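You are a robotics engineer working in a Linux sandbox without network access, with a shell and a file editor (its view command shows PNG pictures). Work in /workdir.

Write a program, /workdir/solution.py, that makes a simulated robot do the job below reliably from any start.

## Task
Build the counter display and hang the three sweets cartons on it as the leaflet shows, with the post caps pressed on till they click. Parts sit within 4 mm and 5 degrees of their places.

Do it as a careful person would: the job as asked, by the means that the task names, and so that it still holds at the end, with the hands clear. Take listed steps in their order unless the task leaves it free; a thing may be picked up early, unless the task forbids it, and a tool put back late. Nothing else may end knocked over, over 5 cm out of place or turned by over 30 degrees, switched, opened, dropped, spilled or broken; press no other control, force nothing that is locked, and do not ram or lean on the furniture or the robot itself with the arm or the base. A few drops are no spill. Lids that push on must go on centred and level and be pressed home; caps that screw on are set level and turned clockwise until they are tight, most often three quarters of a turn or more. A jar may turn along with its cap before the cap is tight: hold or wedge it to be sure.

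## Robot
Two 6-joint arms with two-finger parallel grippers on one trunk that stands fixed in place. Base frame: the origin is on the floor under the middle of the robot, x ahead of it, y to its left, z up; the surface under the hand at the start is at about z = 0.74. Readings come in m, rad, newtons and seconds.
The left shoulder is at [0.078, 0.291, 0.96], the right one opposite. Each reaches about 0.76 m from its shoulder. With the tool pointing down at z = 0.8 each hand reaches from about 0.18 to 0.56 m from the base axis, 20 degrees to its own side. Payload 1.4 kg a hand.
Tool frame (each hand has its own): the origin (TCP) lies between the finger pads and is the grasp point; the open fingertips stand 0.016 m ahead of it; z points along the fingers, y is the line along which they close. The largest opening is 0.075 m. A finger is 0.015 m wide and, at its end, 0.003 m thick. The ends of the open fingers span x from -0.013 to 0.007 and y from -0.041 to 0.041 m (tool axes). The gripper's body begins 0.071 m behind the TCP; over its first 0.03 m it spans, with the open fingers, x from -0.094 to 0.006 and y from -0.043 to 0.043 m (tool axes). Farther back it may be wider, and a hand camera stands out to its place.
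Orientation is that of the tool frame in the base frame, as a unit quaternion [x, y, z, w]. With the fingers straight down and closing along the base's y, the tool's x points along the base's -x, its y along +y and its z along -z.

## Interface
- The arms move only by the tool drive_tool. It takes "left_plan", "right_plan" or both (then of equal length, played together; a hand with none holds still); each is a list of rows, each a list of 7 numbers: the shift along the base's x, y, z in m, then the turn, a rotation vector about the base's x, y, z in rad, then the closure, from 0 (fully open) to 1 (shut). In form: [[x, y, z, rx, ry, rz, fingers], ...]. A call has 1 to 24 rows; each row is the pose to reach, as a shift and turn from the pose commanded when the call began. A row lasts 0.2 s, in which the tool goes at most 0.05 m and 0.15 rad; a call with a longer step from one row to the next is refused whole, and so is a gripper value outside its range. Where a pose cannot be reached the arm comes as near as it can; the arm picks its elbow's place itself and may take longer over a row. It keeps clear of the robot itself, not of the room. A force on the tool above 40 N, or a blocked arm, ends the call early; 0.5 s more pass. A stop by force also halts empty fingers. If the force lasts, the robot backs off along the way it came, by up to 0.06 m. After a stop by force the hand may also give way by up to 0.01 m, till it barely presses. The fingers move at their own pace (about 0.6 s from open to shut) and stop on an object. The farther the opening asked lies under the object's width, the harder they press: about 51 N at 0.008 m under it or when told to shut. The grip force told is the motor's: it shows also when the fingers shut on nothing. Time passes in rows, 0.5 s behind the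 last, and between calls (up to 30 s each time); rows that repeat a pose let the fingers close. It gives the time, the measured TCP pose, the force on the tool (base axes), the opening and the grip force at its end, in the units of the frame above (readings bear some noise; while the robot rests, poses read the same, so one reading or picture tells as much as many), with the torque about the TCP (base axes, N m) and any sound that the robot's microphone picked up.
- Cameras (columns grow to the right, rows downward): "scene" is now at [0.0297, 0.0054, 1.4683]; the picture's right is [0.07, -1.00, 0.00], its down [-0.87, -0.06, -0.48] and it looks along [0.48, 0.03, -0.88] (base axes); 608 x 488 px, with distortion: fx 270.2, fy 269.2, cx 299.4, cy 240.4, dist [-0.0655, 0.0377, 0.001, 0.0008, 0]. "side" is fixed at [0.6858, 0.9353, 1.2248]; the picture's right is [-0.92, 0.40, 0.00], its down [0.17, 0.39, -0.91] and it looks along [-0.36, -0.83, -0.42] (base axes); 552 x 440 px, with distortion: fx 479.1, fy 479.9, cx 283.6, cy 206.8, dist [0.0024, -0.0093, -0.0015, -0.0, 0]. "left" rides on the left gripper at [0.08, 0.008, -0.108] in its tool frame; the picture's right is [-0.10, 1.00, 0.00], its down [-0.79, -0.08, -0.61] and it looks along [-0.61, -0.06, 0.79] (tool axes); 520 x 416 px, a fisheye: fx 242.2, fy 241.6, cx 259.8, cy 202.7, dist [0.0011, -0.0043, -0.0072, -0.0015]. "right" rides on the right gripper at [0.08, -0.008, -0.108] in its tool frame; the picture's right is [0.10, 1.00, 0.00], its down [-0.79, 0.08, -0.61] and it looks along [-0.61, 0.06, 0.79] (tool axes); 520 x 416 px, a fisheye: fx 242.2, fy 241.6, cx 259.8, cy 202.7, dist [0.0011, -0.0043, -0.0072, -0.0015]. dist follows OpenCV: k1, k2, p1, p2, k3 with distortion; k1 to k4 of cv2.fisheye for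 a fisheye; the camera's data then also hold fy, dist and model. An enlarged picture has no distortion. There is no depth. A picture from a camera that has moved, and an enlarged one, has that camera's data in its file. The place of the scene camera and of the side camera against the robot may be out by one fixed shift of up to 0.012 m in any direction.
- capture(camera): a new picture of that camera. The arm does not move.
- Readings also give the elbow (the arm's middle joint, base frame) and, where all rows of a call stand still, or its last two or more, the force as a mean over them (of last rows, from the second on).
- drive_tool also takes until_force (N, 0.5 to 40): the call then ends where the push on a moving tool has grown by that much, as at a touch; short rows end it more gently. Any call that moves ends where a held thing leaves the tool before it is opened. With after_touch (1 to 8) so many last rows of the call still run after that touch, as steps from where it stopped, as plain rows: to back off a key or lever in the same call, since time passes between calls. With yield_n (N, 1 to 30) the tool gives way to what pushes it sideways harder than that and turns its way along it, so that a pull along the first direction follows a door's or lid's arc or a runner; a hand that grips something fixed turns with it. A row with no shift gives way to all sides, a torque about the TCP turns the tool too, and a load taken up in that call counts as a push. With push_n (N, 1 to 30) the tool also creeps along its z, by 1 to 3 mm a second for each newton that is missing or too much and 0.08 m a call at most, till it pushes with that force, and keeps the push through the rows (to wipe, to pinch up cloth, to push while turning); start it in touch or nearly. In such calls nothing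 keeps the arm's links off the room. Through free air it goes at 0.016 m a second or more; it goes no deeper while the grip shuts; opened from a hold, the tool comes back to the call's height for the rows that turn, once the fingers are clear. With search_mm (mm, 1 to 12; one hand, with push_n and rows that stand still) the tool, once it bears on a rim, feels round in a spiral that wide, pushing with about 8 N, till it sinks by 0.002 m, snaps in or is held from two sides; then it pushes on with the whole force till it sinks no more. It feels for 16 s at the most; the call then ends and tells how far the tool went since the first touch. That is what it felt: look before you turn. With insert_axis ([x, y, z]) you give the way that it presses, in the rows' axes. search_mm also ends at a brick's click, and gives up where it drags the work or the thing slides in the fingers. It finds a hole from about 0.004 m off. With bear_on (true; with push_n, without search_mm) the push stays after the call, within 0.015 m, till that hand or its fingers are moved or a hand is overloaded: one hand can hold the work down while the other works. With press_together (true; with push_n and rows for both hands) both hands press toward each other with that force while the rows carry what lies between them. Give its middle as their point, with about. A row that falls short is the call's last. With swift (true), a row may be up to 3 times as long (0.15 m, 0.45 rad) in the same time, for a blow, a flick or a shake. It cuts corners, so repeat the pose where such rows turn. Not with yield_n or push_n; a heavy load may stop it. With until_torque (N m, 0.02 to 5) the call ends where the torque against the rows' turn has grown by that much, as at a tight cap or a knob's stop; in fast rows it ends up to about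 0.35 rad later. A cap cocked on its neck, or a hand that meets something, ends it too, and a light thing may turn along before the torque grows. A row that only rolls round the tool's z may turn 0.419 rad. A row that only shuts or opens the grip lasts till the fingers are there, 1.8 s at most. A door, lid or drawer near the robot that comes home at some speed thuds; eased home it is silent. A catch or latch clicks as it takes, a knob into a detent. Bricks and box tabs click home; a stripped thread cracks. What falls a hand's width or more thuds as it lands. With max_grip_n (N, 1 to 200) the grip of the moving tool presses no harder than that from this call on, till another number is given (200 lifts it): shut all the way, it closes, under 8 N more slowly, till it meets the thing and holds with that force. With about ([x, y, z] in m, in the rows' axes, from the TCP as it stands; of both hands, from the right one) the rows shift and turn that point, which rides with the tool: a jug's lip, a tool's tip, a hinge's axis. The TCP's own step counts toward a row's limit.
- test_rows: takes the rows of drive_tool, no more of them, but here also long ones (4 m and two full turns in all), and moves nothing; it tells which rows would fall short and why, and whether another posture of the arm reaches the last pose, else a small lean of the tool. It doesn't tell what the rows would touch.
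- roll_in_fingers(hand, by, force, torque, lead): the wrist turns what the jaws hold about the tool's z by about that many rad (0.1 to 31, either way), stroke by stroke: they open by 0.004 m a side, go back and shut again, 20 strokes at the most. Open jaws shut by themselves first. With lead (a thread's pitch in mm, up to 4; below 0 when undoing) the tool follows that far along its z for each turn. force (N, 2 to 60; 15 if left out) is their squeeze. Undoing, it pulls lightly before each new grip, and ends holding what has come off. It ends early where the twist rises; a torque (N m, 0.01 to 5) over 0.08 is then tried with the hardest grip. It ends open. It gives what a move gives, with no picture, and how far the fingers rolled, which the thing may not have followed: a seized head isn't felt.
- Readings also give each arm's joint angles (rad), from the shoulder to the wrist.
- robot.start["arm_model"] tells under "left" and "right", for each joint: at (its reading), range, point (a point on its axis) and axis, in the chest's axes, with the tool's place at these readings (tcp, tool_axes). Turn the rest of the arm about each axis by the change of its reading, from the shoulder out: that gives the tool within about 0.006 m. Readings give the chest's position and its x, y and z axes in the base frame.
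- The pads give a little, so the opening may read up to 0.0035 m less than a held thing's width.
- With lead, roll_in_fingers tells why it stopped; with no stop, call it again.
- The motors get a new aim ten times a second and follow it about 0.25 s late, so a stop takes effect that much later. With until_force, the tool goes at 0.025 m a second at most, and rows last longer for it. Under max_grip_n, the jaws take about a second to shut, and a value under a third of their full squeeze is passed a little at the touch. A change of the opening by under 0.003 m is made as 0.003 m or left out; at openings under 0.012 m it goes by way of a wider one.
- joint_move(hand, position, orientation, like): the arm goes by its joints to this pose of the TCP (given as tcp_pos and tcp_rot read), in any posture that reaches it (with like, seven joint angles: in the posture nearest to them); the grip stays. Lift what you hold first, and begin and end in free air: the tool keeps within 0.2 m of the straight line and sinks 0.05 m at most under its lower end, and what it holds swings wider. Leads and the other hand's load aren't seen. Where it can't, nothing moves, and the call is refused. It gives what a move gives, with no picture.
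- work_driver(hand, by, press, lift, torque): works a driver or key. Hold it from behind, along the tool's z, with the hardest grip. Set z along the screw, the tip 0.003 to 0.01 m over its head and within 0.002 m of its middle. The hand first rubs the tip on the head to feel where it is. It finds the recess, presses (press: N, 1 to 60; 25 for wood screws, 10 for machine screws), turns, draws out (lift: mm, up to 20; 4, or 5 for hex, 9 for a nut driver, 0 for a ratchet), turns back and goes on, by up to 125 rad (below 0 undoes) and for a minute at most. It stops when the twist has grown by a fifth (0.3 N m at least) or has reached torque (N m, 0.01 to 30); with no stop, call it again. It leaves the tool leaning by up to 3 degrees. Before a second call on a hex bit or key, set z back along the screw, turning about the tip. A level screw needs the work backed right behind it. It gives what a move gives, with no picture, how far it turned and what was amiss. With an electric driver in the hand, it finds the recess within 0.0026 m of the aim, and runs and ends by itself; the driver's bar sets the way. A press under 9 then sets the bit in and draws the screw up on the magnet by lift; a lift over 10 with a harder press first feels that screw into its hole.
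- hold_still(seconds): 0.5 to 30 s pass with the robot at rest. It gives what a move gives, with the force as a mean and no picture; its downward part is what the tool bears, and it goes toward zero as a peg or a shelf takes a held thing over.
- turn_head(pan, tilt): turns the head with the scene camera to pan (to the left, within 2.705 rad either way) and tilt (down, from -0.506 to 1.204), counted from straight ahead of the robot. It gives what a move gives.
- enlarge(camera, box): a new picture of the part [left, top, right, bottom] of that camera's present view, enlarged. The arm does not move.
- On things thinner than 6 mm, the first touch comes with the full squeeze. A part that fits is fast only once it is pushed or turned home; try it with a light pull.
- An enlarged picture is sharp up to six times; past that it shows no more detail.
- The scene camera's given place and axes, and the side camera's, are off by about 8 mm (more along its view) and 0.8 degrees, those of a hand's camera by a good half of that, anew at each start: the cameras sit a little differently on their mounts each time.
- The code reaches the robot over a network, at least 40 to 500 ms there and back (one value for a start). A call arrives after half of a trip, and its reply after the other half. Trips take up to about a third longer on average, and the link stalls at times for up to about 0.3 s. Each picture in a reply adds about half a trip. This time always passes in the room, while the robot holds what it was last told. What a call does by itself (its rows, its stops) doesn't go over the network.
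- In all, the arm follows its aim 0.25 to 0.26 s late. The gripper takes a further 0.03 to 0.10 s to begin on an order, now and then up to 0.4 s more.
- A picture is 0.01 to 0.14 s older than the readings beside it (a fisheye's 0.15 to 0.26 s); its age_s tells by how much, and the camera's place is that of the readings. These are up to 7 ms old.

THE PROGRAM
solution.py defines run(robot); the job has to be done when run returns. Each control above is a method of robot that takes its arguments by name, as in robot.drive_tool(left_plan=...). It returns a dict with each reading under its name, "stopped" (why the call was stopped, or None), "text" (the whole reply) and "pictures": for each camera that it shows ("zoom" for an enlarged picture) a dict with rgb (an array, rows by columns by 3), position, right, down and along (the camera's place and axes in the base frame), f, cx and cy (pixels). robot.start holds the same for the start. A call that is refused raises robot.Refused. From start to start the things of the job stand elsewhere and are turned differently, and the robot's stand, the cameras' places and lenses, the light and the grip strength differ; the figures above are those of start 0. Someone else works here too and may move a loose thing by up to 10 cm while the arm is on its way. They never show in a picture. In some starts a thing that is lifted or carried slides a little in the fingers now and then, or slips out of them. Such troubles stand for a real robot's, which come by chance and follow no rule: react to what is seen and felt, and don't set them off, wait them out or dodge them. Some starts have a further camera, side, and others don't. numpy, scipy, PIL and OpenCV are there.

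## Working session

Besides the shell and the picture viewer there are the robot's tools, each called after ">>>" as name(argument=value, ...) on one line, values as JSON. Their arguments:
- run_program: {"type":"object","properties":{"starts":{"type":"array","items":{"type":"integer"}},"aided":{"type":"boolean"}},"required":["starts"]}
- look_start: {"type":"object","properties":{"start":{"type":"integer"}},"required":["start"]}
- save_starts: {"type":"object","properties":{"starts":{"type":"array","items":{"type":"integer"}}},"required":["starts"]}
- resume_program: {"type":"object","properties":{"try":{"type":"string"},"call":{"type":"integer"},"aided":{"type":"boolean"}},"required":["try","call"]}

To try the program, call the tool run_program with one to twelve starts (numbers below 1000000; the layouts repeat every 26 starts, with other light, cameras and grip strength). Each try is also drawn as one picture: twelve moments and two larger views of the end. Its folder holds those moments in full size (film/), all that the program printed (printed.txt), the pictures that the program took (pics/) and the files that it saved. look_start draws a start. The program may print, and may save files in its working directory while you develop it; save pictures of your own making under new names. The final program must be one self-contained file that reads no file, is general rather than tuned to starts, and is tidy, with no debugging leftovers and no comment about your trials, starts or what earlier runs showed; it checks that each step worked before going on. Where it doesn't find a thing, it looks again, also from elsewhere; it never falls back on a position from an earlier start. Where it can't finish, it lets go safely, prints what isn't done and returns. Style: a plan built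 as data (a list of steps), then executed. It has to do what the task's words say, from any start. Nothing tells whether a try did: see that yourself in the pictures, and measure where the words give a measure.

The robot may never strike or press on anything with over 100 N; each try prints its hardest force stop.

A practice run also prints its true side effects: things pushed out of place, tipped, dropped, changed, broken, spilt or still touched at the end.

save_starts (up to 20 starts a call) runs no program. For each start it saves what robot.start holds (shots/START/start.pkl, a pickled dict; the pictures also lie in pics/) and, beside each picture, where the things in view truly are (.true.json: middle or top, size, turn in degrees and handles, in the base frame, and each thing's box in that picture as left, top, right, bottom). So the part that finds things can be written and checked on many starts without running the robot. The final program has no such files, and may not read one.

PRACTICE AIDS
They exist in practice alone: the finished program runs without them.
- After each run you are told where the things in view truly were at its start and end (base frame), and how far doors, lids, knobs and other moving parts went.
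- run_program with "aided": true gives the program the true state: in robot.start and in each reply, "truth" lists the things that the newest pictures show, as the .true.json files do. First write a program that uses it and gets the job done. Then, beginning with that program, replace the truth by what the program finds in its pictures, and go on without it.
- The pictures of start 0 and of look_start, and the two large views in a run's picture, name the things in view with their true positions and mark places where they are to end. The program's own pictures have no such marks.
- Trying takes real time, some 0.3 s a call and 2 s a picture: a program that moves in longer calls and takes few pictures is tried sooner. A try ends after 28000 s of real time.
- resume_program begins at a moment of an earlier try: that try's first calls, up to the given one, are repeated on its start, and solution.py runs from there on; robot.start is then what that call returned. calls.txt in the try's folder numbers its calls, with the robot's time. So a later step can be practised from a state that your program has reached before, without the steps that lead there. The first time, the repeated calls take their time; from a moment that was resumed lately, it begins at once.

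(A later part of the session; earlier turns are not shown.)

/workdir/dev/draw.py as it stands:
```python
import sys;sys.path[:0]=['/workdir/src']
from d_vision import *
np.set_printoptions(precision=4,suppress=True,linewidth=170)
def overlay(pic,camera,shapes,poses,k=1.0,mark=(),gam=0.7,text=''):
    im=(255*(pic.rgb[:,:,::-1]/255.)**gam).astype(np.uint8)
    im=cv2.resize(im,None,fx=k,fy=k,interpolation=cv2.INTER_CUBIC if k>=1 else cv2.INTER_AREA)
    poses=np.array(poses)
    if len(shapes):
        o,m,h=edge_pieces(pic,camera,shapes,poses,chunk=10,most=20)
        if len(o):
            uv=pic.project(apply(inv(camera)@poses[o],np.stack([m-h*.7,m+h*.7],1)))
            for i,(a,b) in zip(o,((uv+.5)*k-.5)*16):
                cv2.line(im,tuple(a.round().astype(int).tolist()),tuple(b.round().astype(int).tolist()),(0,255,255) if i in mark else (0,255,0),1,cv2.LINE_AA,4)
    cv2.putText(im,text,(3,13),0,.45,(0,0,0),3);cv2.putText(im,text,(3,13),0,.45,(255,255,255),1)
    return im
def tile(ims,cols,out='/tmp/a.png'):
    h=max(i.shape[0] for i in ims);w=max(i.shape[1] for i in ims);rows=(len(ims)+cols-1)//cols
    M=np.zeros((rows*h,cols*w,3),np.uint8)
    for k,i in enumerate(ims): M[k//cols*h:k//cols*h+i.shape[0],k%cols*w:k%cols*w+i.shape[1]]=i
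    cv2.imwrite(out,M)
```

```bash
cd /workdir; cat src/c_planning.py | tail -n +361
```

```text
        others = planes_of((p.shape, p.pose) for p in self.loose() if p is not part and p not in without)
        if gap(part.shape, way[-1:], others).min() < 0:
            return cost, back
        for hand, arm in enumerate(self.arms):
            i = np.flatnonzero(grasps.hand == hand)
            q = arm.solve(way @ grasps.tool[i, None])
            slack = np.where(np.abs(np.diff(q, axis=1)).max((1, 2)) < 0.7, arm.slack(q).min(1), -1)
            i, q, slack = (a[slack > LEAST_SLACK] for a in (i, q, slack))
            if not len(i):
                continue
            planes = self.planes(hand, (part, *without))
            clear = arm.gap(q[:, 0], opening(grasps.width[i]), planes)
            i, q, slack, clear = (a[clear > 0] for a in (i, q, slack, clear))
            if not len(i):
                continue
            further = arm.gap(q.reshape(-1, 6), np.repeat(grasps.width[i], len(way)), planes).reshape(len(i), -1)
            clear = np.minimum(clear, further.min(1))
            i, slack, clear = (a[clear > 0] for a in (i, slack, clear))
            ease, back[i] = self.back_off(arm, part.shape, seat.pose, grasps[i], planes)
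            cost[i] = ease + 0.05 / slack + 3 * MM / (clear + 1.5 * MM)
        return cost + self.misgiving(seat.pose, grasps), back

    @staticmethod
    def back_off(arm, shape, place, grasps, planes):
        """The best straight way for the open hand away from a part: its cost, and the shift in the tool's frame."""
        cost, back = np.full(len(grasps), np.inf), np.zeros((len(grasps), 3))
        own = planes_of([(shape, place)])
        for k, shift in enumerate(BACK_SHIFTS):
            i = np.flatnonzero(cost > 0.5 + 0.1 * k)
            if not len(i):
                break
            q = arm.solve(place @ grasps.tool[i, None] @ pose(np.array([0, 0.25, 0.5, 1])[:, None] * shift))
            slack = np.where(np.abs(np.diff(q, axis=1)).max((1, 2)) < 0.7, arm.slack(q).min(1), -1)
            i, q = i[slack > LEAST_SLACK], q[slack > LEAST_SLACK, 1:]
            if not len(i):
                continue
            clear = arm.gap(q.reshape(-1, 6), np.repeat(opening(grasps.width[i]), 3), np.concatenate([planes, own])).reshape(-1, 3)
            new = np.where((clear.min(1) > 0) & (clear[:, 2] > 4 * MM), 0.1 * k + 4 * MM / np.maximum(clear[:, 2], MM), np.inf)
            i, new = i[new < cost[i]], new[new < cost[i]]
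            cost[i], back[i] = new, shift
        return cost, back

    def at_seats(self, part, seats, grasps, without):
        """For each grasp the cost at the best of the seats, and that seat's index."""
        costs = np.array([self.reach(part, seat, grasps, without)[0] + seat.cost for seat in seats])
        return costs.min(0), costs.argmin(0)

    def pickups(self, part, without=()):
        """The grasps with which a part can be taken from where it is. Odd ones are sought where the usual ones are few."""
        def possible(grasps):
            return grasps.plus(self.reach(part, replace(part.seat, pose=part.pose), grasps, without)[0])

        found = possible(self.grasps[part.kind])
        if len(found) < 8 and part.seat.name == "table":
            grasps = random_grasps(part.kind, self.rng, 120000)
            grasps = grasps[np.isfinite(self.hopes(part.pose[None], grasps, 0.5)[0])]
            grasps = grasps[hand_gap(part.pose @ grasps.tool, opening(grasps.width), planes_of(self.furniture()[:2])) > 0]
            found = found.also(possible(fitting(part.kind, grasps[:3000])))
        return found

    def enders(self, part, goal, without=()):
        """The grasps with which a part can be brought into the goal seat."""
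        grasps = self.grasps[part.kind]
        return grasps.plus(self.at_seats(part, variants(part.kind, goal), grasps, without)[0])

    def built(self, kinds=("post", "hook", *RACKS)):
        """The world as it will be when the parts of these kinds are in the display, with no loose things."""
        later = copy.copy(self)
        later.parts = [p for p in self.parts if p.kind not in (*kinds, *SET_DOWN)]
        later.parts += [Part(kind, kind, seat.pose, seat) for kind in kinds for seat in SEAT_LIST if seat.name.startswith(TAKES[kind][-1])]
        return later

    def hardship(self, part):
        """How hard a part is to pick up: the mean cost of the few best grasps."""
        return np.sort(np.r_[self.pickups(part).cost, [9] * 6])[:6].mean()

    def asides(self, part, goal):
        """Legs that bring a loose part to where it is out of the way and can still be had once the display stands."""
        later, seats = self.built(), self.spare_seats(part)
        lanes = [(LANE, at(y=y)) for y in (-80, 80)] + [(LANE, p.pose) for p in self.parts if p.seat and p.seat.name.startswith("rail")]
        room = np.array([gap(part.shape, np.array([s.pose for s in seats]), planes_of([lane])) for lane in lanes])
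        seats = [replace(s, cost=s.cost + 2 * c) for s, c in zip(seats, (1 - room / FAR).clip(0, 1.5).sum(0))]
        legs = self.set_downs(part, self.pickups(part).best(60), later.enders(part, goal).best(80), (), seats, later)
        return sorted(legs, key=lambda leg: leg.cost)

    def riddance(self, part, grasp):
        """The nearest way to be rid of a held part: into a spare seat, or else onto the mat as it is turned now."""
        as_held = dropped(part.shape, np.array([[-0.12, 0]]), part.pose[:3, :3])
        as_held[:, :2, 3] -= (-0.12, 0)
        for seats in (self.spare_seats(part), self.free_spots(part, as_held)):
            hope = self.hopes(np.array([s.pose for s in seats]).reshape(-1, 4, 4), grasp[None])[:, 0] + [s.cost for s in seats]
            for k in np.argsort(hope)[:min(np.isfinite(hope).sum(), 60)]:
                if np.isfinite(self.reach(part, seats[k], grasp[None])[0][0]):
                    return Leg(0, grasp, seats[k])

    def route(self, part, starts, goal, without=()):
        """The first leg of the cheapest way to bring a part, held with one of the starts, into the goal seat."""
        if not len(starts):
            return None
        seats = variants(part.kind, goal)
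        cost, which = self.at_seats(part, seats, starts, without)
        cost[(starts.skew > 16 * DEG) & bool(goal.mates)] = np.inf
        i = (starts.cost + cost).argmin()
        best = Leg(starts.cost[i] + cost[i], starts[i], seats[which[i]], final=True)
        if best.cost > starts.cost.min() + REGRASP + 1:
            ends = self.enders(part, goal, without)
            best = min([best, *self.regrasps(part, starts, ends, without)], key=lambda leg: leg.cost)
            if len(ends) and not np.isfinite(best.cost):
                best = min([best, *self.regrasps(part, starts, self.detours(part, ends, without), without)],
                           key=lambda leg: leg.cost)
        return best if np.isfinite(best.cost) else None

    def regrasps(self, part, starts, ends, without):
        """Legs after which the part can be had with one of the ends."""
        if not len(ends):
            return []
        starts, ends = starts.best(60), ends.best(80)
        legs = self.set_downs(part, starts, ends, without, self.spare_seats(part))
        if not legs or part.kind not in SET_DOWN:
            legs += self.handovers(part, starts, ends, without)
        return legs

    def detours(self, part, ends, without):
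        """Grasps from which one more regrasp leads to one of the ends."""
        grasps, seats = self.grasps[part.kind], self.spare_seats(part)
        hope = self.hopes(np.array([s.pose for s in seats]).reshape(-1, 4, 4), ends).min(1)
        seats = [seats[i] for i in np.argsort(hope)[:40]]
        seats = [replace(s, cost=s.cost + (ends.cost + self.reach(part, s, ends, without)[0]).min()) for s in seats]
        seats = [s for s in seats if np.isfinite(s.cost)][:12]
        cost = self.at_seats(part, seats, grasps, without)[0] if seats else np.full(len(grasps), np.inf)
        for end in (ends[i] for i in np.argsort(ends.cost)[:6]):
            apart = (grasps.hand != end.hand) & self.apart(end, grasps)
            cost = np.minimum(cost, np.where(apart, end.cost + 3, np.inf))
        return grasps.plus(cost + REGRASP)

    def spare_seats(self, part):
        """Free places where the part can be put down for a while."""
        if part.kind not in SET_DOWN:
            return [v for s in self.free_seats(part) if not s.name.startswith("grooves") for v in variants(part.kind, s)[:2]]
        first, *others = SET_DOWN[part.kind]
        return self.free_spots(part, np.array([first] + [face @ same for face in others for same in SAME[part.kind]]))

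    def free_seats(self, part):
        """The seats for parts of this kind that are complete and hold no other part."""
        return [s for s in SEAT_LIST if s.name.startswith(TAKES[part.kind]) and self.in_seat(s.name) in (None, part)
                and len(self.mates(s)) == len(s.mates)]

    def free_spots(self, part, faces, n=2500):
        """Clear places on the mat for the part, lying as one of the faces say; the first is preferred."""
        rng = self.rng
        face = rng.integers(len(faces), size=n) * (rng.random(n) < 0.6)
        spots = rng.uniform([MAT_X[0] + 40, MAT_Y[0] + 30, 0], [MAT_X[1] - 40, MAT_Y[1] - 30, 0], (n, 3)) * MM
        T = pose(spots, rot(Z, rng.uniform(0, 2 * np.pi, n))) @ faces[face]
        planes = planes_of(self.bodies([part]))
        beside = planes[(planes @ np.array([0, 0, -0.02, 1])).max(1) > 0.021]
        free = gap(part.shape, T, beside) > 0.018
        return [resting(t, 0.5 * (f > 0)) for t, f in zip(T[free], face[free])]

    def hopes(self, places, grasps, caution=1.0):
        """A quick lower bound of the cost of each grasp at each of the part's poses."""
        cost = np.full((len(places), len(grasps)), np.inf)
        for hand, arm in enumerate(self.arms):
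            T = places[:, None] @ grasps.tool[grasps.hand == hand]
            slack = arm.slack(arm.solve(T))
            above = (T[..., 2, :3] @ PALM.corners.T).min(-1) + T[..., 2, 3] > 0.005
            cost[:, grasps.hand == hand] = np.where(above & (slack > 2 * caution * LEAST_SLACK), 0.1 / np.maximum(slack, 0.01), np.inf)
        return cost + grasps.cost

    def set_downs(self, part, starts, ends, without, seats, later=None):
        places = np.array([s.pose for s in seats]).reshape(-1, 4, 4)
        hope = sum(self.hopes(places, grasps).min(1, initial=np.inf) for grasps in (starts, ends)) + [s.cost for s in seats]
        legs = []
        for k in np.argsort(hope)[:min(np.isfinite(hope).sum(), 80)]:
            before = starts.cost + self.reach(part, seats[k], starts, without)[0]
            if np.isfinite(before.min()):
                after = (ends.cost + (later or self).reach(part, seats[k], ends, without)[0]).min()
                if np.isfinite(after):
                    legs.append(Leg(before.min() + after + seats[k].cost + REGRASP, starts[before.argmin()], seats[k]))
            if len(legs) == 8:
                break
        return legs

    @staticmethod
    def apart(one, others):
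        """Which of the other grasps leave the two hands clear of each other."""
        planes = planes_of(hand_bodies(one.tool, opening(one.width)))
        return hand_gap(others.tool, opening(others.width), planes) > 0.008

    def handovers(self, part, starts, ends, without):
        rng, n = self.rng, 1500
        middles = apply(inv(self.kit), rng.uniform([0.25, -0.15, 0.93], [0.42, 0.2, 1.12], (n, 3)))
        places = pose(middles, Rotation.random(n, rng).as_matrix()) @ pose(-part.shape.centre)
        places = places[gap(part.shape, places, planes_of(self.bodies([part, *without]))) >= 0.03]
        give, take = self.hopes(places, starts), self.hopes(places, ends)
        options = []
        for a in range(len(starts)):
            b = np.flatnonzero(ends.hand != starts.hand[a])
            b = b[self.apart(starts[a], ends[b])]
            if len(b):
                hope = give[:, a] + take[:, b].min(1)
                options += [(hope[p], p, a, b[take[p, b].argmin()]) for p in np.argsort(hope)[:max(3, 40 // len(starts))]]
        legs = []
        for hope, p, a, b in sorted(o for o in options if np.isfinite(o[0]))[:40]:
            cost = hope + sum(self.meeting(part, places[p], *pair, without)[0] for pair in ((starts[a], ends[b]), (ends[b], starts[a])))
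            if np.isfinite(cost):
                legs.append(Leg(cost + REGRASP, starts[a], Seat("air", places[p], ()), ends[b]))
            if len(legs) == 4:
                break
        return legs

    def meeting(self, part, place, mine, other, without=()):
        """Cost and back-off shift for one hand of a handover while the other holds the part at place."""
        arm, second = self.arms[mine.hand], self.arms[other.hand]
        planes = planes_of(self.bodies([part, *without]) + second.bodies(second.solve(place @ other.tool), opening(other.width)))
        clear = arm.gap(arm.solve(place @ mine.tool)[None], opening(mine.width), planes)[0]
        cost, back = self.back_off(arm, part.shape, place, mine[None], planes)
        return (cost + self.misgiving(place, mine[None]))[0] + (0.008 / clear if clear > 0.006 else np.inf), back[0]


# ---------------------------------------------------------------- finding ways

class Wayfinder:
    """Finds postures between which an arm can move straight, by growing a tree of ways from either end."""

    def __init__(self, arm, rng, ends, clearance):
        self.arm, self.rng, self.ends, self.clearance = arm, rng, np.array(ends), clearance
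        self.end_gaps = clearance(self.ends)
        self.slack = min(arm.slack(self.ends).min() - 0.01, 0.1)
        self.room = FAR / 2

    def advance(self, a, b, partly=False):
        """The share of each straight way from a to b that is free, or 0 unless partly. Near the ends, less room will do."""
        count = (norm((b - a) * LEVER, axis=1) / 0.012).astype(int) + 1
        owner = np.repeat(np.arange(len(b)), count)
        steps = np.arange(len(owner)) - np.repeat(np.cumsum(count) - count, count)
        q = b[owner] - (1 - (steps + 1) / count[owner])[:, None] * (b - a)[owner]
        needed = (self.end_gaps - 0.002 + 0.06 * norm((q[:, None] - self.ends) * LEVER, axis=2)).min(1).clip(None, self.room)
        free = count.copy()
        for batch in (steps % 9 == 5, (steps % 3 == 2) & (steps % 9 != 5), steps % 3 != 2):
            k = np.flatnonzero(batch & (steps < free[owner]))
            k = k[self.clearance(q[k]) < needed[k]]
            np.minimum.at(free, owner[k], steps[k] * partly)
        return free / count

    def aims(self, tree, n=14):
        """Random postures: some a little back, up or aside from the tree's tips, some round the straight way."""
        rng, tips = self.rng, np.array([tree[k][-1] for k in self.rng.integers(len(tree), size=n)])
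        T, moves = self.arm.frames(tips)[-1], rng.normal(size=(n, 6)) * sigmas(50, 10) * rng.random((n, 1))
        moves[:, :3] += rng.uniform(-0.08, 0.16, (n, 1)).clip(0) * T[:, 2, :3] - rng.uniform(-0.08, 0.16, (n, 1)).clip(0) * Z
        wide = self.ends[0] + rng.uniform(-0.2, 1.2, (n, 1)) * np.diff(self.ends, axis=0) + rng.normal(size=(n, 6)) * rng.uniform(0.05, 0.7, (n, 1))
        aims = np.vstack([self.arm.solve(T @ twist(moves)), wide])
        return aims[self.arm.slack(aims) > self.slack]

    def grow(self, tree, aims, most):
        """Lengthens the ways of a tree toward the aims. Gives those that got there, by the aim's index."""
        tips = np.array([way[-1] for way in tree])
        distance = norm((aims[:, None] - tips) * LEVER, axis=2)
        nearest, far = distance.argmin(1), distance.min(1) + 1e-9
        a, limit = tips[nearest], np.minimum(1, most / far)
        share = limit * self.advance(a, a + limit[:, None] * (aims - a), partly=True)
        ways = [tree[k] + [q] for k, q in zip(nearest, a + share[:, None] * (aims - a))]
        tree += [way for way, gained in zip(ways, share * far) if gained > 0.012]
        return {k: ways[k] for k in np.flatnonzero(share == 1)}

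    def shortened(self, way):
        """The way with its corners cut, and in the opposite direction."""
        points = np.vstack([np.linspace(a, b, int(norm((b - a) * LEVER) / 0.06) + 2)[1:] for a, b in zip(way, way[1:])])
        short = [way[0]]
        while len(points):
            farthest_first = np.array_split(np.arange(len(points))[::-1], len(points) // 5 + 1)
            k = next((k for some in farthest_first for k in some[self.advance(short[-1], points[some]) == 1]), 0)
            short, points = short + [points[k]], points[k + 1:]
        return short[::-1]

    def find(self):
        trees = [[self.ends[0]]], [[self.ends[1]]]
        for k, room in enumerate(np.linspace(0.027, 0.004, 40)):
            self.room = min(room, FAR / 2)
            if self.advance(self.ends[0], self.ends[1:])[0] == 1:
                return self.ends
            tree, other = trees[k % 2], trees[1 - k % 2]
            old = len(tree)
            self.grow(tree, self.aims(tree), 0.25)
            fresh = tree[old:] or tree[:1]
            ways = [fresh[i] + way[-2::-1] for i, way in self.grow(other, np.array([way[-1] for way in fresh]), np.inf).items()]
            if ways:
                way = min(ways, key=lambda way: norm(np.diff(way, axis=0) * LEVER, axis=1).sum())
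                return self.shortened(self.shortened(way[::-1] if k % 2 else way))
        return None


REGRASP = 3.0
LEVER = np.array([0.5, 0.5, 0.4, 0.3, 0.25, 0.15])
LEAST_SLACK = 0.03
BACK_SHIFTS = [rot(Y, a * DEG) @ (-Z * d * MM) for a, d in ((0, 45), (35, 45), (-35, 45), (0, 75), (70, 45), (0, 30), (-70, 45))]
```

```bash
cd /workdir; cat src/f_robot.py
```

```text
from e_finding import *  # DEV
from tracing import TRACE  # DEV


# ---------------------------------------------------------------- moving and looking

class Trouble(Exception):
    """A step did not go as planned; the job looks again and goes on from what it finds."""


def read_joints(reply, name):
    return np.array(reply[name + "_joint angles"])[[0, 1, 3, 4, 5, 6]]


class Hand:
    """One arm with its gripper and camera. Poses are true ones, in the kit frame."""

    def __init__(self, rig, index):
        self.rig, self.index, self.name = rig, index, HANDS[index]
        self.arm = rig.world.arms[index]
        start = rig.robot.start
        told = self.arm.shoulder @ links(self.arm.side, read_joints(start, self.name))[-1]
        self.calibration = Calibration(self.arm, inv(told) @ Picture(start["pictures"][self.name]).told)
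        self.local = np.eye(4)      # what the last picture showed beyond the calibration
        self.aim = self.read        # the readings that the arm would come to if nothing held it back
        self.closure = 0.0
        self.part = self.grasp = None

    def reading(self, what):
        return self.rig.reply[f"{self.name}_{what}"]

    @property
    def read(self):
        return read_joints(self.rig.reply, self.name)

    @property
    def joints(self):
        return self.calibration.true_joints(self.read)

    @property
    def tool(self):
        return self.local @ self.calibration.tool(self.read)

    @property
    def load(self):
        return self.part and (self.part.shape, inv(self.grasp.tool))

    def bodies(self):
        return self.arm.bodies(self.joints, self.reading("width"))

    def drive(self, postures, **options):
        """Goes through true postures, a row each; tells why it stopped, if it did."""
        reads = [self.aim]
        for goal in map(self.calibration.read_joints, postures):
            step = step_between(*links(self.arm.side, np.array([reads[-1], goal]))[-1])
            reads += list(np.linspace(reads[-1], goal, int(max(norm(step[:3]) / 0.047, norm(step[3:]) / 0.142)) + 2)[1:])
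        told = links(self.arm.side, np.array(reads))[-1]
        for first in range(0, len(reads) - 1, 24):
            rows = step_between(told[first], told[first + 1:first + 25])
            reply = self.rig.call("drive_tool", **{self.name + "_plan": np.c_[rows, np.full(len(rows), self.closure)].tolist()}, **options)
            stopped = reply["stopped"]
            self.aim = self.read if stopped or "out of reach" in reply["text"] else reads[first + len(rows)]
            if stopped:
                break
        TRACE.drove(self, postures, options)  # DEV
        if self.part:
            self.part.pose = self.tool @ inv(self.grasp.tool)
        for hand in self.rig.hands:
            hand.feel()
        return stopped

    def feel(self):
        if self.part and self.reading("width") < self.grasp.width * 0.4:
            part, self.part, self.grasp = self.part, None, None
            part.lose()
            raise Trouble(f"the {part.name} slipped out of the {self.name} hand")

    def slide(self, *stops, step=0.012, **options):
        """Goes straight to each of the tool poses in turn."""
        stops = (self.local @ self.calibration.tool(self.aim), *stops)
        poses = np.concatenate([[*straight(a, b, step, 0.08), b] for a, b in zip(stops, stops[1:])])
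        return self.drive(self.arm.solve(inv(self.local) @ poses), **options)

    def off(self, T, points=np.zeros((1, 3))):
        """How far points that ride with the tool are, at the most, from where tool pose T would put them."""
        return norm(apply(self.tool, points) - apply(T, points), axis=1).max()

    def above(self, T):
        """How far the held part's corners are, at the most, above where tool pose T would put them."""
        return apply((self.tool - T) @ inv(self.grasp.tool), self.part.shape.corners)[:, 2].max()

    def settle(self, T, tolerance, points=np.zeros((1, 3))):
        """Takes up what the soft joints leave over, in free air."""
        for _ in range(3):
            if self.off(T, points) < tolerance:
                break
            self.aim = self.read
            self.slide(T)

    def press(self, T, force):
        """Stays at tool pose T and bears down with a force, by leading each soft joint as far as it will give."""
        q = self.arm.solve(inv(self.local) @ T)
        heights = self.arm.frames(q + 1e-5 * np.eye(7, 6, -1))[-1][:, 2, 3]
        lead = -force * (heights[1:] - heights[0]) / 1e-5 / STIFFNESS
        return self.drive(np.linspace(self.calibration.true_joints(self.aim), q + lead, 4)[1:])

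    def travel(self, q, width=None):
        """Goes to a posture round everything that is in the way; the fingers take the opening meanwhile."""
        other = self.rig.hands[1 - self.index]
        self.local, self.aim = np.eye(4), self.read
        planes = planes_of(self.rig.world.bodies([self.part]) + other.bodies())
        widest = max(self.reading("width"), width or 0)
        path = Wayfinder(self.arm, self.rig.world.rng, (self.joints, q), lambda q: self.arm.gap(q, widest, planes, self.load)).find()
        if path is None or self.arm.slack(q) < 0 or self.arm.gap(q[None], width or widest, planes, self.load)[0] < -2 * MM:
            raise Trouble(f"no free way for the {self.name} arm")
        if width is not None:
            self.closure = 1 - width / OPEN
        postures = []
        for a, b in zip(path, path[1:]):
            fine = self.arm.frames(np.linspace(a, b, 41))[-1]
            steps = step_between(fine[:-1], fine[1:])
            rate = max(norm(steps[:, :3], axis=1).max() / 0.045, norm(steps[:, 3:], axis=1).max() / 0.138, np.abs(b - a).max() / 10)
            n = int(40 * rate) + 1
            postures += [a + (b - a) * t / n for t in (0.4, *(np.arange(n - 1) + 1.3), n - 0.15, n)]
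        stopped = self.drive(postures)
        miss = norm(step_between(self.tool, self.arm.frames(q)[-1])[:3])
        if stopped or miss > 0.02:
            raise Trouble(f"the {self.name} arm did not get through: {stopped}")

    def travel_to(self, T, width=None):
        self.travel(self.arm.solve(T), width)

    def park(self):
        if not self.part and np.abs(self.joints - PARKED).max() > 0.15:
            self.travel(PARKED)

    def withdraw(self):
        """Parks an empty hand. If it has just lost a part or finds no free way, it first feels its way back and up."""
        if not self.part and self.closure == 1:
            self.feel_away()
            self.fingers(0.7)
        try:
            self.park()
        except Trouble:
            self.feel_away()
            self.park()

    def feel_away(self):
        self.aim = self.read
        self.slide(at(z=15) @ self.tool @ at(z=-35), until_force=8)

    def fingers(self, closure, **options):
        self.closure = closure
        self.rig.call("drive_tool", **{self.name + "_plan": [[0] * 6 + [closure]]}, **options)

    def take(self, part, grasp):
        self.fingers(1, max_grip_n=float(grasp.force))
        width, least = self.reading("width"), grasp.width * (1 - grasp.skew) - 4 * MM
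        if not max(least, 1.5 * MM) < width < grasp.width + 3 * MM:
            self.fingers(1 - opening(grasp.width) / OPEN)
            return False
        self.part, self.grasp = part, replace(grasp, cost=np.zeros(()), width=np.minimum(grasp.width, width + 2 * MM))
        part.seat, part.clicked = None, False
        return True

    def let_go(self):
        width, self.part, self.grasp = self.grasp.width, None, None
        self.fingers(1 - opening(width) / OPEN)


class Rig:
    """The robot with both hands and the head camera, and what is known of the things before it."""

    def __init__(self, robot):
        self.robot, self.reply, self.clicks = robot, robot.start, 0
        self.fold_arms()
        self.call("turn_head", pan=0, tilt=0.95)
        self.head_picture = self.capture("scene")
        kit = find_foot(self.head_picture)
        self.world = World(kit)
        self.world.parts = [Part(name, kind, SEATS[seat].pose, SEATS[seat], colour) for name, kind, colour, seat in PACKED]
        self.head = inv(kit) @ self.head_picture.told
        self.fit_head([self.head_picture], np.r_[sigmas(8, 0.8)[:5], 2 * DEG])
        kit = self.head_picture.told @ inv(self.head)
        self.world.place(pose([*kit[:2, 3], MAT_Z * MM], rot(Z, np.arctan2(kit[1, 0], kit[0, 0]))))
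        self.hands = [Hand(self, i) for i in (0, 1)]
        self.mat = {name: mat_colour(self.head_picture, self.head, self.world.standing()) for name in ("scene", *HANDS)}

    def call(self, control, **arguments):
        try:
            reply = getattr(self.robot, control)(**arguments)
        except self.robot.Refused as refusal:
            raise Trouble(f"{control} was refused: {refusal}")
        if "left_width" in reply:
            self.reply = reply
        self.clicks += any(sound in str(reply.get("heard")) for sound in ("snap", "click"))
        TRACE.call(self, control, arguments, reply)  # DEV
        return reply

    def fold_arms(self):
        """Swings both arms out to the sides, high over the table and out of the head's view."""
        plans = {}
        for name, side in zip(HANDS, (1, -1)):
            T = links(side, np.linspace(read_joints(self.reply, name), PARKED, 23))[-1]
            plans[name + "_plan"] = np.c_[step_between(T[0], T[1:]), np.zeros(22)].tolist()
        self.call("drive_tool", **plans)

    def capture(self, camera):
        return Picture(self.call("capture", camera=camera)["pictures"][camera])

    def enlarge(self, camera, whole, points):
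        """An enlarged picture round points, which are given in the camera's frame."""
        uv = whole.project(points).clip(0, whole.size)
        width = np.clip((np.ptp(uv, axis=0) * [1, 1.25]).max() * 1.15 + 10, whole.size[0] / 6, whole.size[0])
        half = np.array([0.5, 0.4]) * width
        middle = ((uv.min(0) + uv.max(0)) / 2).clip(half, whole.size - half)
        box = np.r_[middle - half, middle + half].astype(int).tolist()
        return Picture(self.call("enlarge", camera=camera, box=box)["pictures"]["zoom"])

    def arms(self):
        return [body for hand in self.hands for body in hand.bodies()]

    def fit_head(self, pics, doubt):
        shapes, poses = zip(*self.world.bodies(self.world.loose()))
        fit = fit_edges(pics, shapes, lambda x: ([twist(x) @ self.head] * len(pics), np.array(poses)), np.diag(doubt**2))
        if fit.match.mean() < 0.3:
            raise Trouble("the kit is not to be seen on the table")
        self.head = twist(fit.x) @ self.head

    def tiles(self):
        """The whole work top in enlarged pictures from the head."""
        return [self.enlarge("scene", self.head_picture, apply(inv(self.head), np.array(rect(span(120, x), span(150, y), 20)) * MM))
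                for x in (-120, 150) for y in (-430, -145, 145, 430)]

    def head_views(self, pics):
        return [View(pic, self.head, self.arms(), self.mat["scene"]) for pic in pics]

    def look(self, hand, doubts=(), spots=(), unsure=()):
        """Fits the hand's camera, and each part in doubts (part: covariance about its middle), to new pictures.

        spots are groups of points to enlarge, with the hand's camera and with the head's. Parts in unsure are left out.
        Gives how well each doubted part matches (nan if it is out of sight), and the views.
        """
        calibration, doubts, world = hand.calibration, dict(doubts), self.world
        whole = self.capture(hand.name)
        read = joints_for(hand.arm.side, inv(hand.arm.shoulder) @ whole.told @ inv(calibration.told_mount))
        camera, J, scatter = calibration.expect(read)
        if hand.part:
            hand.part.pose = camera @ inv(calibration.mount) @ inv(hand.grasp.tool)
        parts = list(doubts) + [p for p in world.parts if p not in doubts and p not in unsure and p.pose is not None]
        own = hand.bodies()
        bodies = [(p.shape.bare() if p in world.loose() and p not in doubts else p.shape, p.pose) for p in parts]
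        bodies += world.furniture() + self.hands[1 - hand.index].bodies() + own
        shapes, poses = [b[0] for b in bodies], np.array([b[1] for b in bodies])
        riding = [k for k, p in enumerate(parts) if p is hand.part] + list(range(len(bodies) - len(own), len(bodies)))
        centres = pose(np.array([p.shape.centre for p in doubts]).reshape(-1, 3))

        def enlarged(name, picture, eye):
            found = []
            for points in spots:
                seen = apply(inv(eye), points)
                shown = picture.shows(seen)
                if (shown & ~hidden(points, eye[:3, 3], planes_of(self.arms()))).mean() > 0.15:
                    found.append(self.enlarge(name, picture, seen[shown]))
            return found

        near, far = [whole] + enlarged(hand.name, whole, camera), enlarged("scene", self.head_picture, self.head)

        def place(x):
            moves = twist(x.reshape(-1, 6))
            T = poses.copy()
            T[:len(doubts)] = T[:len(doubts)] @ centres @ moves[2:] @ inv(centres)
            T[riding] = camera @ moves[0] @ inv(camera) @ T[riding]
            return [camera @ moves[0]] * len(near) + [self.head @ moves[1]] * len(far), T

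        prior = block_diag(2 * (J @ calibration.cov @ J.T + scatter), np.diag(sigmas(0.3, 0.02) ** 2), *doubts.values())
        fit = fit_edges(near + far, shapes, place, prior)
        cameras, found = place(fit.x)
        calibration.update(J, scatter, prior[:6, :6], fit.x[:6], np.linalg.inv(fit.information)[:6, :6])
        tool = cameras[0] @ inv(calibration.mount)
        hand.local = tool @ inv(calibration.tool(read))
        quality = {part: fit.quality(k) if (fit.owner == k).sum() >= 10 else np.nan for k, part in enumerate(doubts)}
        for k, part in enumerate(doubts):
            if fit.quality(k) > SURE:
                part.pose = found[k]
                if part is hand.part:
                    hand.grasp = replace(hand.grasp, tool=inv(part.pose) @ tool)
        colour = mat_colour(whole, cameras[0], world.standing() + self.arms())
        self.mat[hand.name] = self.mat[hand.name] if colour is None else colour
        TRACE.look(self, hand, near + far, cameras, shapes, poses, found, fit, doubts, quality)  # DEV
        return quality, [View(pic, cameras[0], self.arms(), self.mat[hand.name]) for pic in near] + self.head_views(far)


SURE = 0.3      # the share of a part's edges that must show for it to count as seen
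PACKED = [("foot", "foot", "black", "mat"),
          *[("post", "post", "blue", f"holder {i}") for i in (0, 1)],
          ("plain pegboard", "plain", "blue", "rack plain"),
          ("notched pegboard", "notched", "white", "rack notched"),
          *[("hook", "hook", "metal", f"rail {i}") for i in (0, 1, 2)],
          ("sign", "sign", "red", "rack sign")]
```

```bash
cd /workdir; cat dev/main_resume.py; cat dev/main_dev.py; cat dev/st.py; cat dev/bench2.py; grep -n -E "STATE|leg|blocker|TROUBLE|behind" runs/018_start106/trace.txt | cut -c1-220 | tail -40; cat runs/018_start106/printed.txt | tail
```

```text
import sys; sys.path[:0]=['/workdir/src','/workdir/dev']
from g_job import *
def run(robot):
    path,last=open('/workdir/dev/resume.txt').read().split()
    job=TRACE.load(robot,'/workdir/runs/'+path);Eyes.survey=lambda self:None
    job.world.failures=getattr(job.world,"failures",[]);job.plan=PLAN[:int(last)];job.execute();job.leave()
import sys; sys.path[:0]=['/workdir/src','/workdir/dev']
from g_job import *
import sys,pickle,time;sys.path[:0]=['/workdir/src','/workdir/dev']
from g_job import *
np.set_printoptions(precision=3,suppress=True,linewidth=160)
def state(run,k):
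    job=pickle.load(open('/workdir/runs/%s/state_%s.pkl'%(run,k),'rb'))[0]
    if not hasattr(job.world,'failures'): job.world.failures=[]
    return job
import glob,json
def replies(run):
    with open('/workdir/runs/%s/replies.pkl'%run,'rb') as f:
        while True:
            try: yield pickle.load(f)
            except EOFError: return
def pics(run,lo,hi):
    """{call: (camera, Picture)}"""
    want={n:p for n,c,a,r,p in replies(run) if p and lo<=n<=hi};out={}
    files=[(f,json.load(open(f))) for f in sorted(glob.glob('/workdir/runs/%s/pics/*.json'%run)) if 'true' not in f]
    for n,p in want.items():
        (cam,d),=p.items()
        m=[f for f,j in files if f.endswith(cam+'.json') and abs(j['f']-d['f'])<.2 and abs(j['cx']-d['cx'])<.2 and np.allclose(j['position'],d['position'],atol=2e-4) and abs(j['age_s']-d['age_s'])<.002]
        if m: out[n]=cam,Picture(dict(d,rgb=cv2.imread(m[0][:-4]+'png')[...,::-1].copy()))
    return out
# whole job logic with a perfect fake robot
from bench1 import loose_of,layout,kit_of
import sys,time
from g_job import *
import g_job,f_robot,tracing
log=[]
class Quiet:
    def __getattr__(s,k): return lambda *a,**kw:None
    def say(s,*a):
        if a[0] in('behind','blocker','TROUBLE'): log.append('<%s>'%' '.join(map(str,a)))
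    def leg(s,h,part,leg):
        if leg is not None and h.holder(part) and (not leg.final or leg.cost>4): log.append('%s:%s>%s(%.0f)'%(part.name.split()[0],HANDS[leg.grasp.hand][0],leg.seat.name,leg.cost))
g_job.print=lambda *a:None
g_job.TRACE=f_robot.TRACE=Quiet()
class FCal:
    def __init__(s,arm): s.arm=arm
    def true_joints(s,r): return r
    def read_joints(s,r): return r
    def tool(s,r): return s.arm.frames(r)[-1]
class FHand(Hand):
    read=None
    def __init__(s,rig,i):
        s.rig,s.index,s.name,s.arm=rig,i,HANDS[i],rig.world.arms[i];s.calibration=FCal(s.arm);s.local=np.eye(4);s.read=s.aim=PARKED;s.closure=0;s.part=s.grasp=None;s.w=None
    def reading(s,w): return s.w if s.closure==1 else (1-s.closure)*OPEN
    def drive(s,postures,**o):
        s.read=s.aim=postures[-1];s.rig.rows+=len(postures)+2.5*(1+len(postures)//24)
        if s.part: s.part.pose=s.tool@inv(s.grasp.tool)
    def press(s,T,f): s.rig.clicks+=1
    def fingers(s,c,**o): s.closure=c
    def take(s,part,g): s.w=float(g.width);return Hand.take(s,part,g)
class FRig:
    def __init__(s,K):
        s.world=World(K);s.world.parts=[Part(n,k,SEATS[t].pose,SEATS[t],c) for n,k,c,t in PACKED];s.hands=[FHand(s,0),FHand(s,1)];s.clicks=0;s.rows=0
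    def look(s,h,doubts=(),spots=(),unsure=()): s.rows+=8;return {p:1 for p in doubts},[]
g_job.Rig=FRig
for m in ('survey','glance','recognise'): setattr(Eyes,m,lambda *a:None)
Job.inspect=lambda s:[h.park() for h in s.hands]
_find=Wayfinder.find
def find(s):
    t=time.time();r=_find(s)
    if s.room<.0199 or time.time()-t>4: log.append('<path %.0fs room %.0f n%s>'%(time.time()-t,s.room*1e3,r is not None and len(r)))
    return r
Wayfinder.find=find
def make(i):
    tr=layout(i);K=kit_of(tr);job=Job(K,PLAN);w=job.world;w.parts=w.parts[:9]+loose_of(tr,K)
    for p in w.parts[9:]: p.name=p.name.replace('post ','')
    return job
if __name__=='__main__':
    for i in map(int,sys.argv[1:]):
        log.clear();t=time.time();job=make(i);job.execute();K=job.world.kit
        print(i,'(%.3f %.2f)'%tuple(K[:2,3]),'%.0fs rows %.0fs'%(time.time()-t,job.rig.rows*.2),*log,'UNDONE %s'%job.undone()[0].goal if job.undone() else '',flush=True)
1:[538 0/1000] STATE 8 call 538
2:[539 0/1002] leg cap 2.2 left at [-6.0, 0.0, 19.0] z [0.64, 0.0, -0.77] w29 -> top 0 [25.0, 120.0, 252.0]
13:[550 839/1022] leg cap 2.2 left at [-6.0, 0.0, 19.0] z [0.64, 0.0, -0.77] w29 -> top 0 [25.0, 120.0, 252.0]
27:[564 853/1042] STATE 9 call 564
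46:[581 871/1065] STATE 10 call 581
47:[582 871/1068] blocker pink carton
48:[582 871/1071] leg pink carton 5.6 right at [0.0, -1.0, 42.0] z [0.0, -0.0, -1.0] w34 -> table [-166.0, -205.0, 0.0]
60:[595 896/1093] leg pink carton 5.6 right at [0.0, -1.0, 42.0] z [0.0, -0.0, -1.0] w34 -> table [-166.0, -205.0, 0.0]
69:[604 907/1111] blocker pink carton
70:[604 907/1114] leg pink carton 5.4 right at [4.0, 0.0, 43.0] z [-0.5, 0.0, -0.87] w52 -> table [-146.0, -188.0, 0.0]
79:[612 926/1128] leg pink carton 5.4 right at [4.0, 0.0, 43.0] z [-0.5, 0.0, -0.87] w52 -> table [-146.0, -188.0, 0.0]
88:[622 940/1145] leg cap 12.4 right at [0.0, -4.0, 20.0] z [0.0, 0.5, -0.87] w25 -> air [-100.0, 116.0, 188.0]
98:[632 959/1159] leg cap 13.4 right at [1.0, -2.0, 20.0] z [0.0, 0.51, -0.86] w25 -> air [-232.0, -160.0, 258.0]
110:[650 987/1205] leg cap None
111:[650 987/1205] TROUBLE no way to bring the cap there
Setback: no way to bring the cap there.
```

```bash
cd /workdir; cat dev/tracing.py | head -150; ls runs/018_start106 | head -30
```

```text
import sys,os,time,pickle,copy
from draw import *
NAMES={'post':'grooved post','plain':'plain pegboard','notched':'notched pegboard','sign':'header sign','hook':'display hook','cap':'post cap','carton':'sweets carton','foot':'stand foot'}
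class Trace:
    def __init__(s): s.n=0;s.k=0;s.t0=time.time();s.truth=[];s.K=None;s.f=None;s.t=0
    def say(s,*a):
        if s.f is None: s.f=open('trace.txt','a',buffering=1)
        print('[%d %.0f/%.0f]'%(s.n,s.t,time.time()-s.t0),*a,file=s.f)
    def call(s,rig,control,args,reply):
        s.n+=1;s.t=reply.get('time_s',s.t)
        with open('replies.pkl','ab') as f: pickle.dump((s.n,control,args,{k:v for k,v in reply.items() if k!='pictures'},{c:{k:v for k,v in d.items() if k!='rgb'} for c,d in reply.get('pictures',{}).items()}),f)
        if reply.get('truth'):
            s.truth=reply['truth']
            if s.K is None:
                c=[t['centre'] for t in s.truth if t['name']=='plain pegboard']
                if c: s.K=pose([c[0][0]+.03,c[0][1]-.315,.749])
        if control=='drive_tool':
            h='left' if 'left_plan' in args else 'right';o={k:v for k,v in args.items() if 'plan' not in k}
            snd=[l for l in reply['text'].split('\n') if 'sound' in l.lower() or 'heard' in l.lower()]
            snd+=[l[:150] for l in reply['text'].split('\n') if 'out of reach' in l]
            if o or reply['stopped'] or snd: s.say('   drive',h,len(args[h+'_plan']),o,'F',reply[h+'_force'],'w',reply[h+'_width'],reply[h+'_finger_force'],reply['stopped'] or '',*snd)
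    def drove(s,hand,postures,options):
        s.last=step_between(hand.arm.frames(postures[-1])[-1],hand.arm.frames(hand.joints)[-1])
        s.say('      miss',hand.name[0],len(postures),(s.last[:3]*1000).round(1).tolist(),(s.last[3:]/DEG).round(1).tolist(),'dq',((hand.joints-postures[-1])/DEG).round(2).tolist())
    def err(s,part):
        if s.K is None or part.pose is None: return ''
        c=apply(part.pose,part.shape.centre+([0,0,0] if part.kind!='foot' else [0,0,-.0016]))
        ts=[t for t in s.truth if NAMES[part.kind] in t['name'] and 'tilt' in t]
        if not ts: return ''
        t=min(ts,key=lambda t:norm(apply(inv(s.K),t['centre'])-c))
        yaw=(np.arctan2(part.pose[1,1],part.pose[0,1])/DEG-t['yaw']+90)%180-90
        return 'ERR%s yaw%.0f tilt %.0f/%d'%((1000*(c-apply(inv(s.K),t['centre']))).round(1).tolist(),yaw,np.arccos(part.pose[2,2].clip(-1,1))/DEG,t['tilt'])
    def look(s,rig,hand,pics,cameras,shapes,poses,found,fit,doubts,quality):
        s.k+=1;sd=np.sqrt(np.diag(np.linalg.inv(fit.information)))
        u=np.array([1e3]*3+[57.3]*3);f=lambda v:'['+' '.join('%.1f'%a for a in v*u)+']'
        out='look%03d %s m%.2f/%d cam%s'%(s.k,hand.name[0],fit.match.mean() if len(fit.match) else 0,len(fit.match),f(fit.x[:6]))
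        for k,p in enumerate(doubts): out+=' | %s q%.2f d%s %s'%(p.kind,quality[p],f(fit.x[12+6*k:18+6*k]),s.err(p))
        s.say(out);os.makedirs('looks',exist_ok=True)
        tile([overlay(p,c,shapes,found,1,range(len(doubts)),text='%d'%s.k) for p,c in zip(pics,cameras)],len(pics),'looks/%03d.jpg'%s.k)
        light=[]
        for p in pics: q=copy.copy(p);q.smooth=None;light.append(q)
        pickle.dump(dict(pics=light,cameras=cameras,poses=poses,found=found,kinds=[p.kind for p in doubts],doubts=list(doubts.values()),hand=hand.index,read=hand.read,tool=hand.tool,width=hand.reading('width'),
            world=[(p.kind,p.pose,p.seat and p.seat.name,p.colour) for p in rig.world.parts],truth=s.truth,K=s.K,mat=rig.mat,mount=hand.calibration.mount,joints=[h.joints for h in rig.hands],bases=[h.arm.base for h in rig.hands],kit=rig.world.kit),open('looks/%03d.pkl'%s.k,'wb'))
    def found(s,job,part,score=None,views=()):
        import e_finding
        s.say('found',part.name,None if part.pose is None else (1000*apply(part.pose,part.shape.centre)).round().tolist(),s.err(part),' '.join('v%.2f m%.2f(t%.0f)'%(d[2],d[1],np.arccos(d[4][2,2].clip(-1,1))/DEG) for d in sorted(e_finding.DEBUG,key=lambda d:-d[0]*d[1])[:3]))
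        best=sorted(e_finding.DEBUG,key=lambda d:-d[0]*d[1])[:1]
        for d in best:
            os.makedirs('looks',exist_ok=True);s.k+=1
            tile([overlay(v.pic,v.camera,[part.shape],[d[4]],1,[0],text='%d'%s.k) for v in d[5]],len(d[5]),'looks/%03d.jpg'%s.k)
        e_finding.DEBUG.clear()
    def leg(s,job,part,leg):
        if leg is None: return s.say('leg',part.name,None)
        g=leg.grasp;s.say('leg',part.name,'%.1f'%leg.cost,HANDS[g.hand],'at',(1000*g.tool[:3,3]).round().tolist(),'z',g.tool[:3,2].round(2).tolist(),'w%.0f'%(g.width*1000),'->',leg.seat.name,(1000*leg.seat.pose[:3,3]).round().tolist())
    def save(s,job,name):
        robot=job.rig.robot;job.rig.robot=None;reply=job.rig.reply;job.rig.reply=None
        pickle.dump((job,s.K,s.n),open('state_%s.pkl'%name,'wb'));job.rig.robot=robot;job.rig.reply=reply;s.say('STATE',name,'call',s.n)
    def load(s,robot,path):
        job,s.K,s.n=pickle.load(open(path,'rb'));job.rig.robot=robot;job.rig.reply=robot.start;return job
TRACE=Trace()
calls.txt
film
film.png
looks
pics
printed.txt
replies.pkl
solution.py
state_10.pkl
state_8.pkl
state_9.pkl
trace.txt
```

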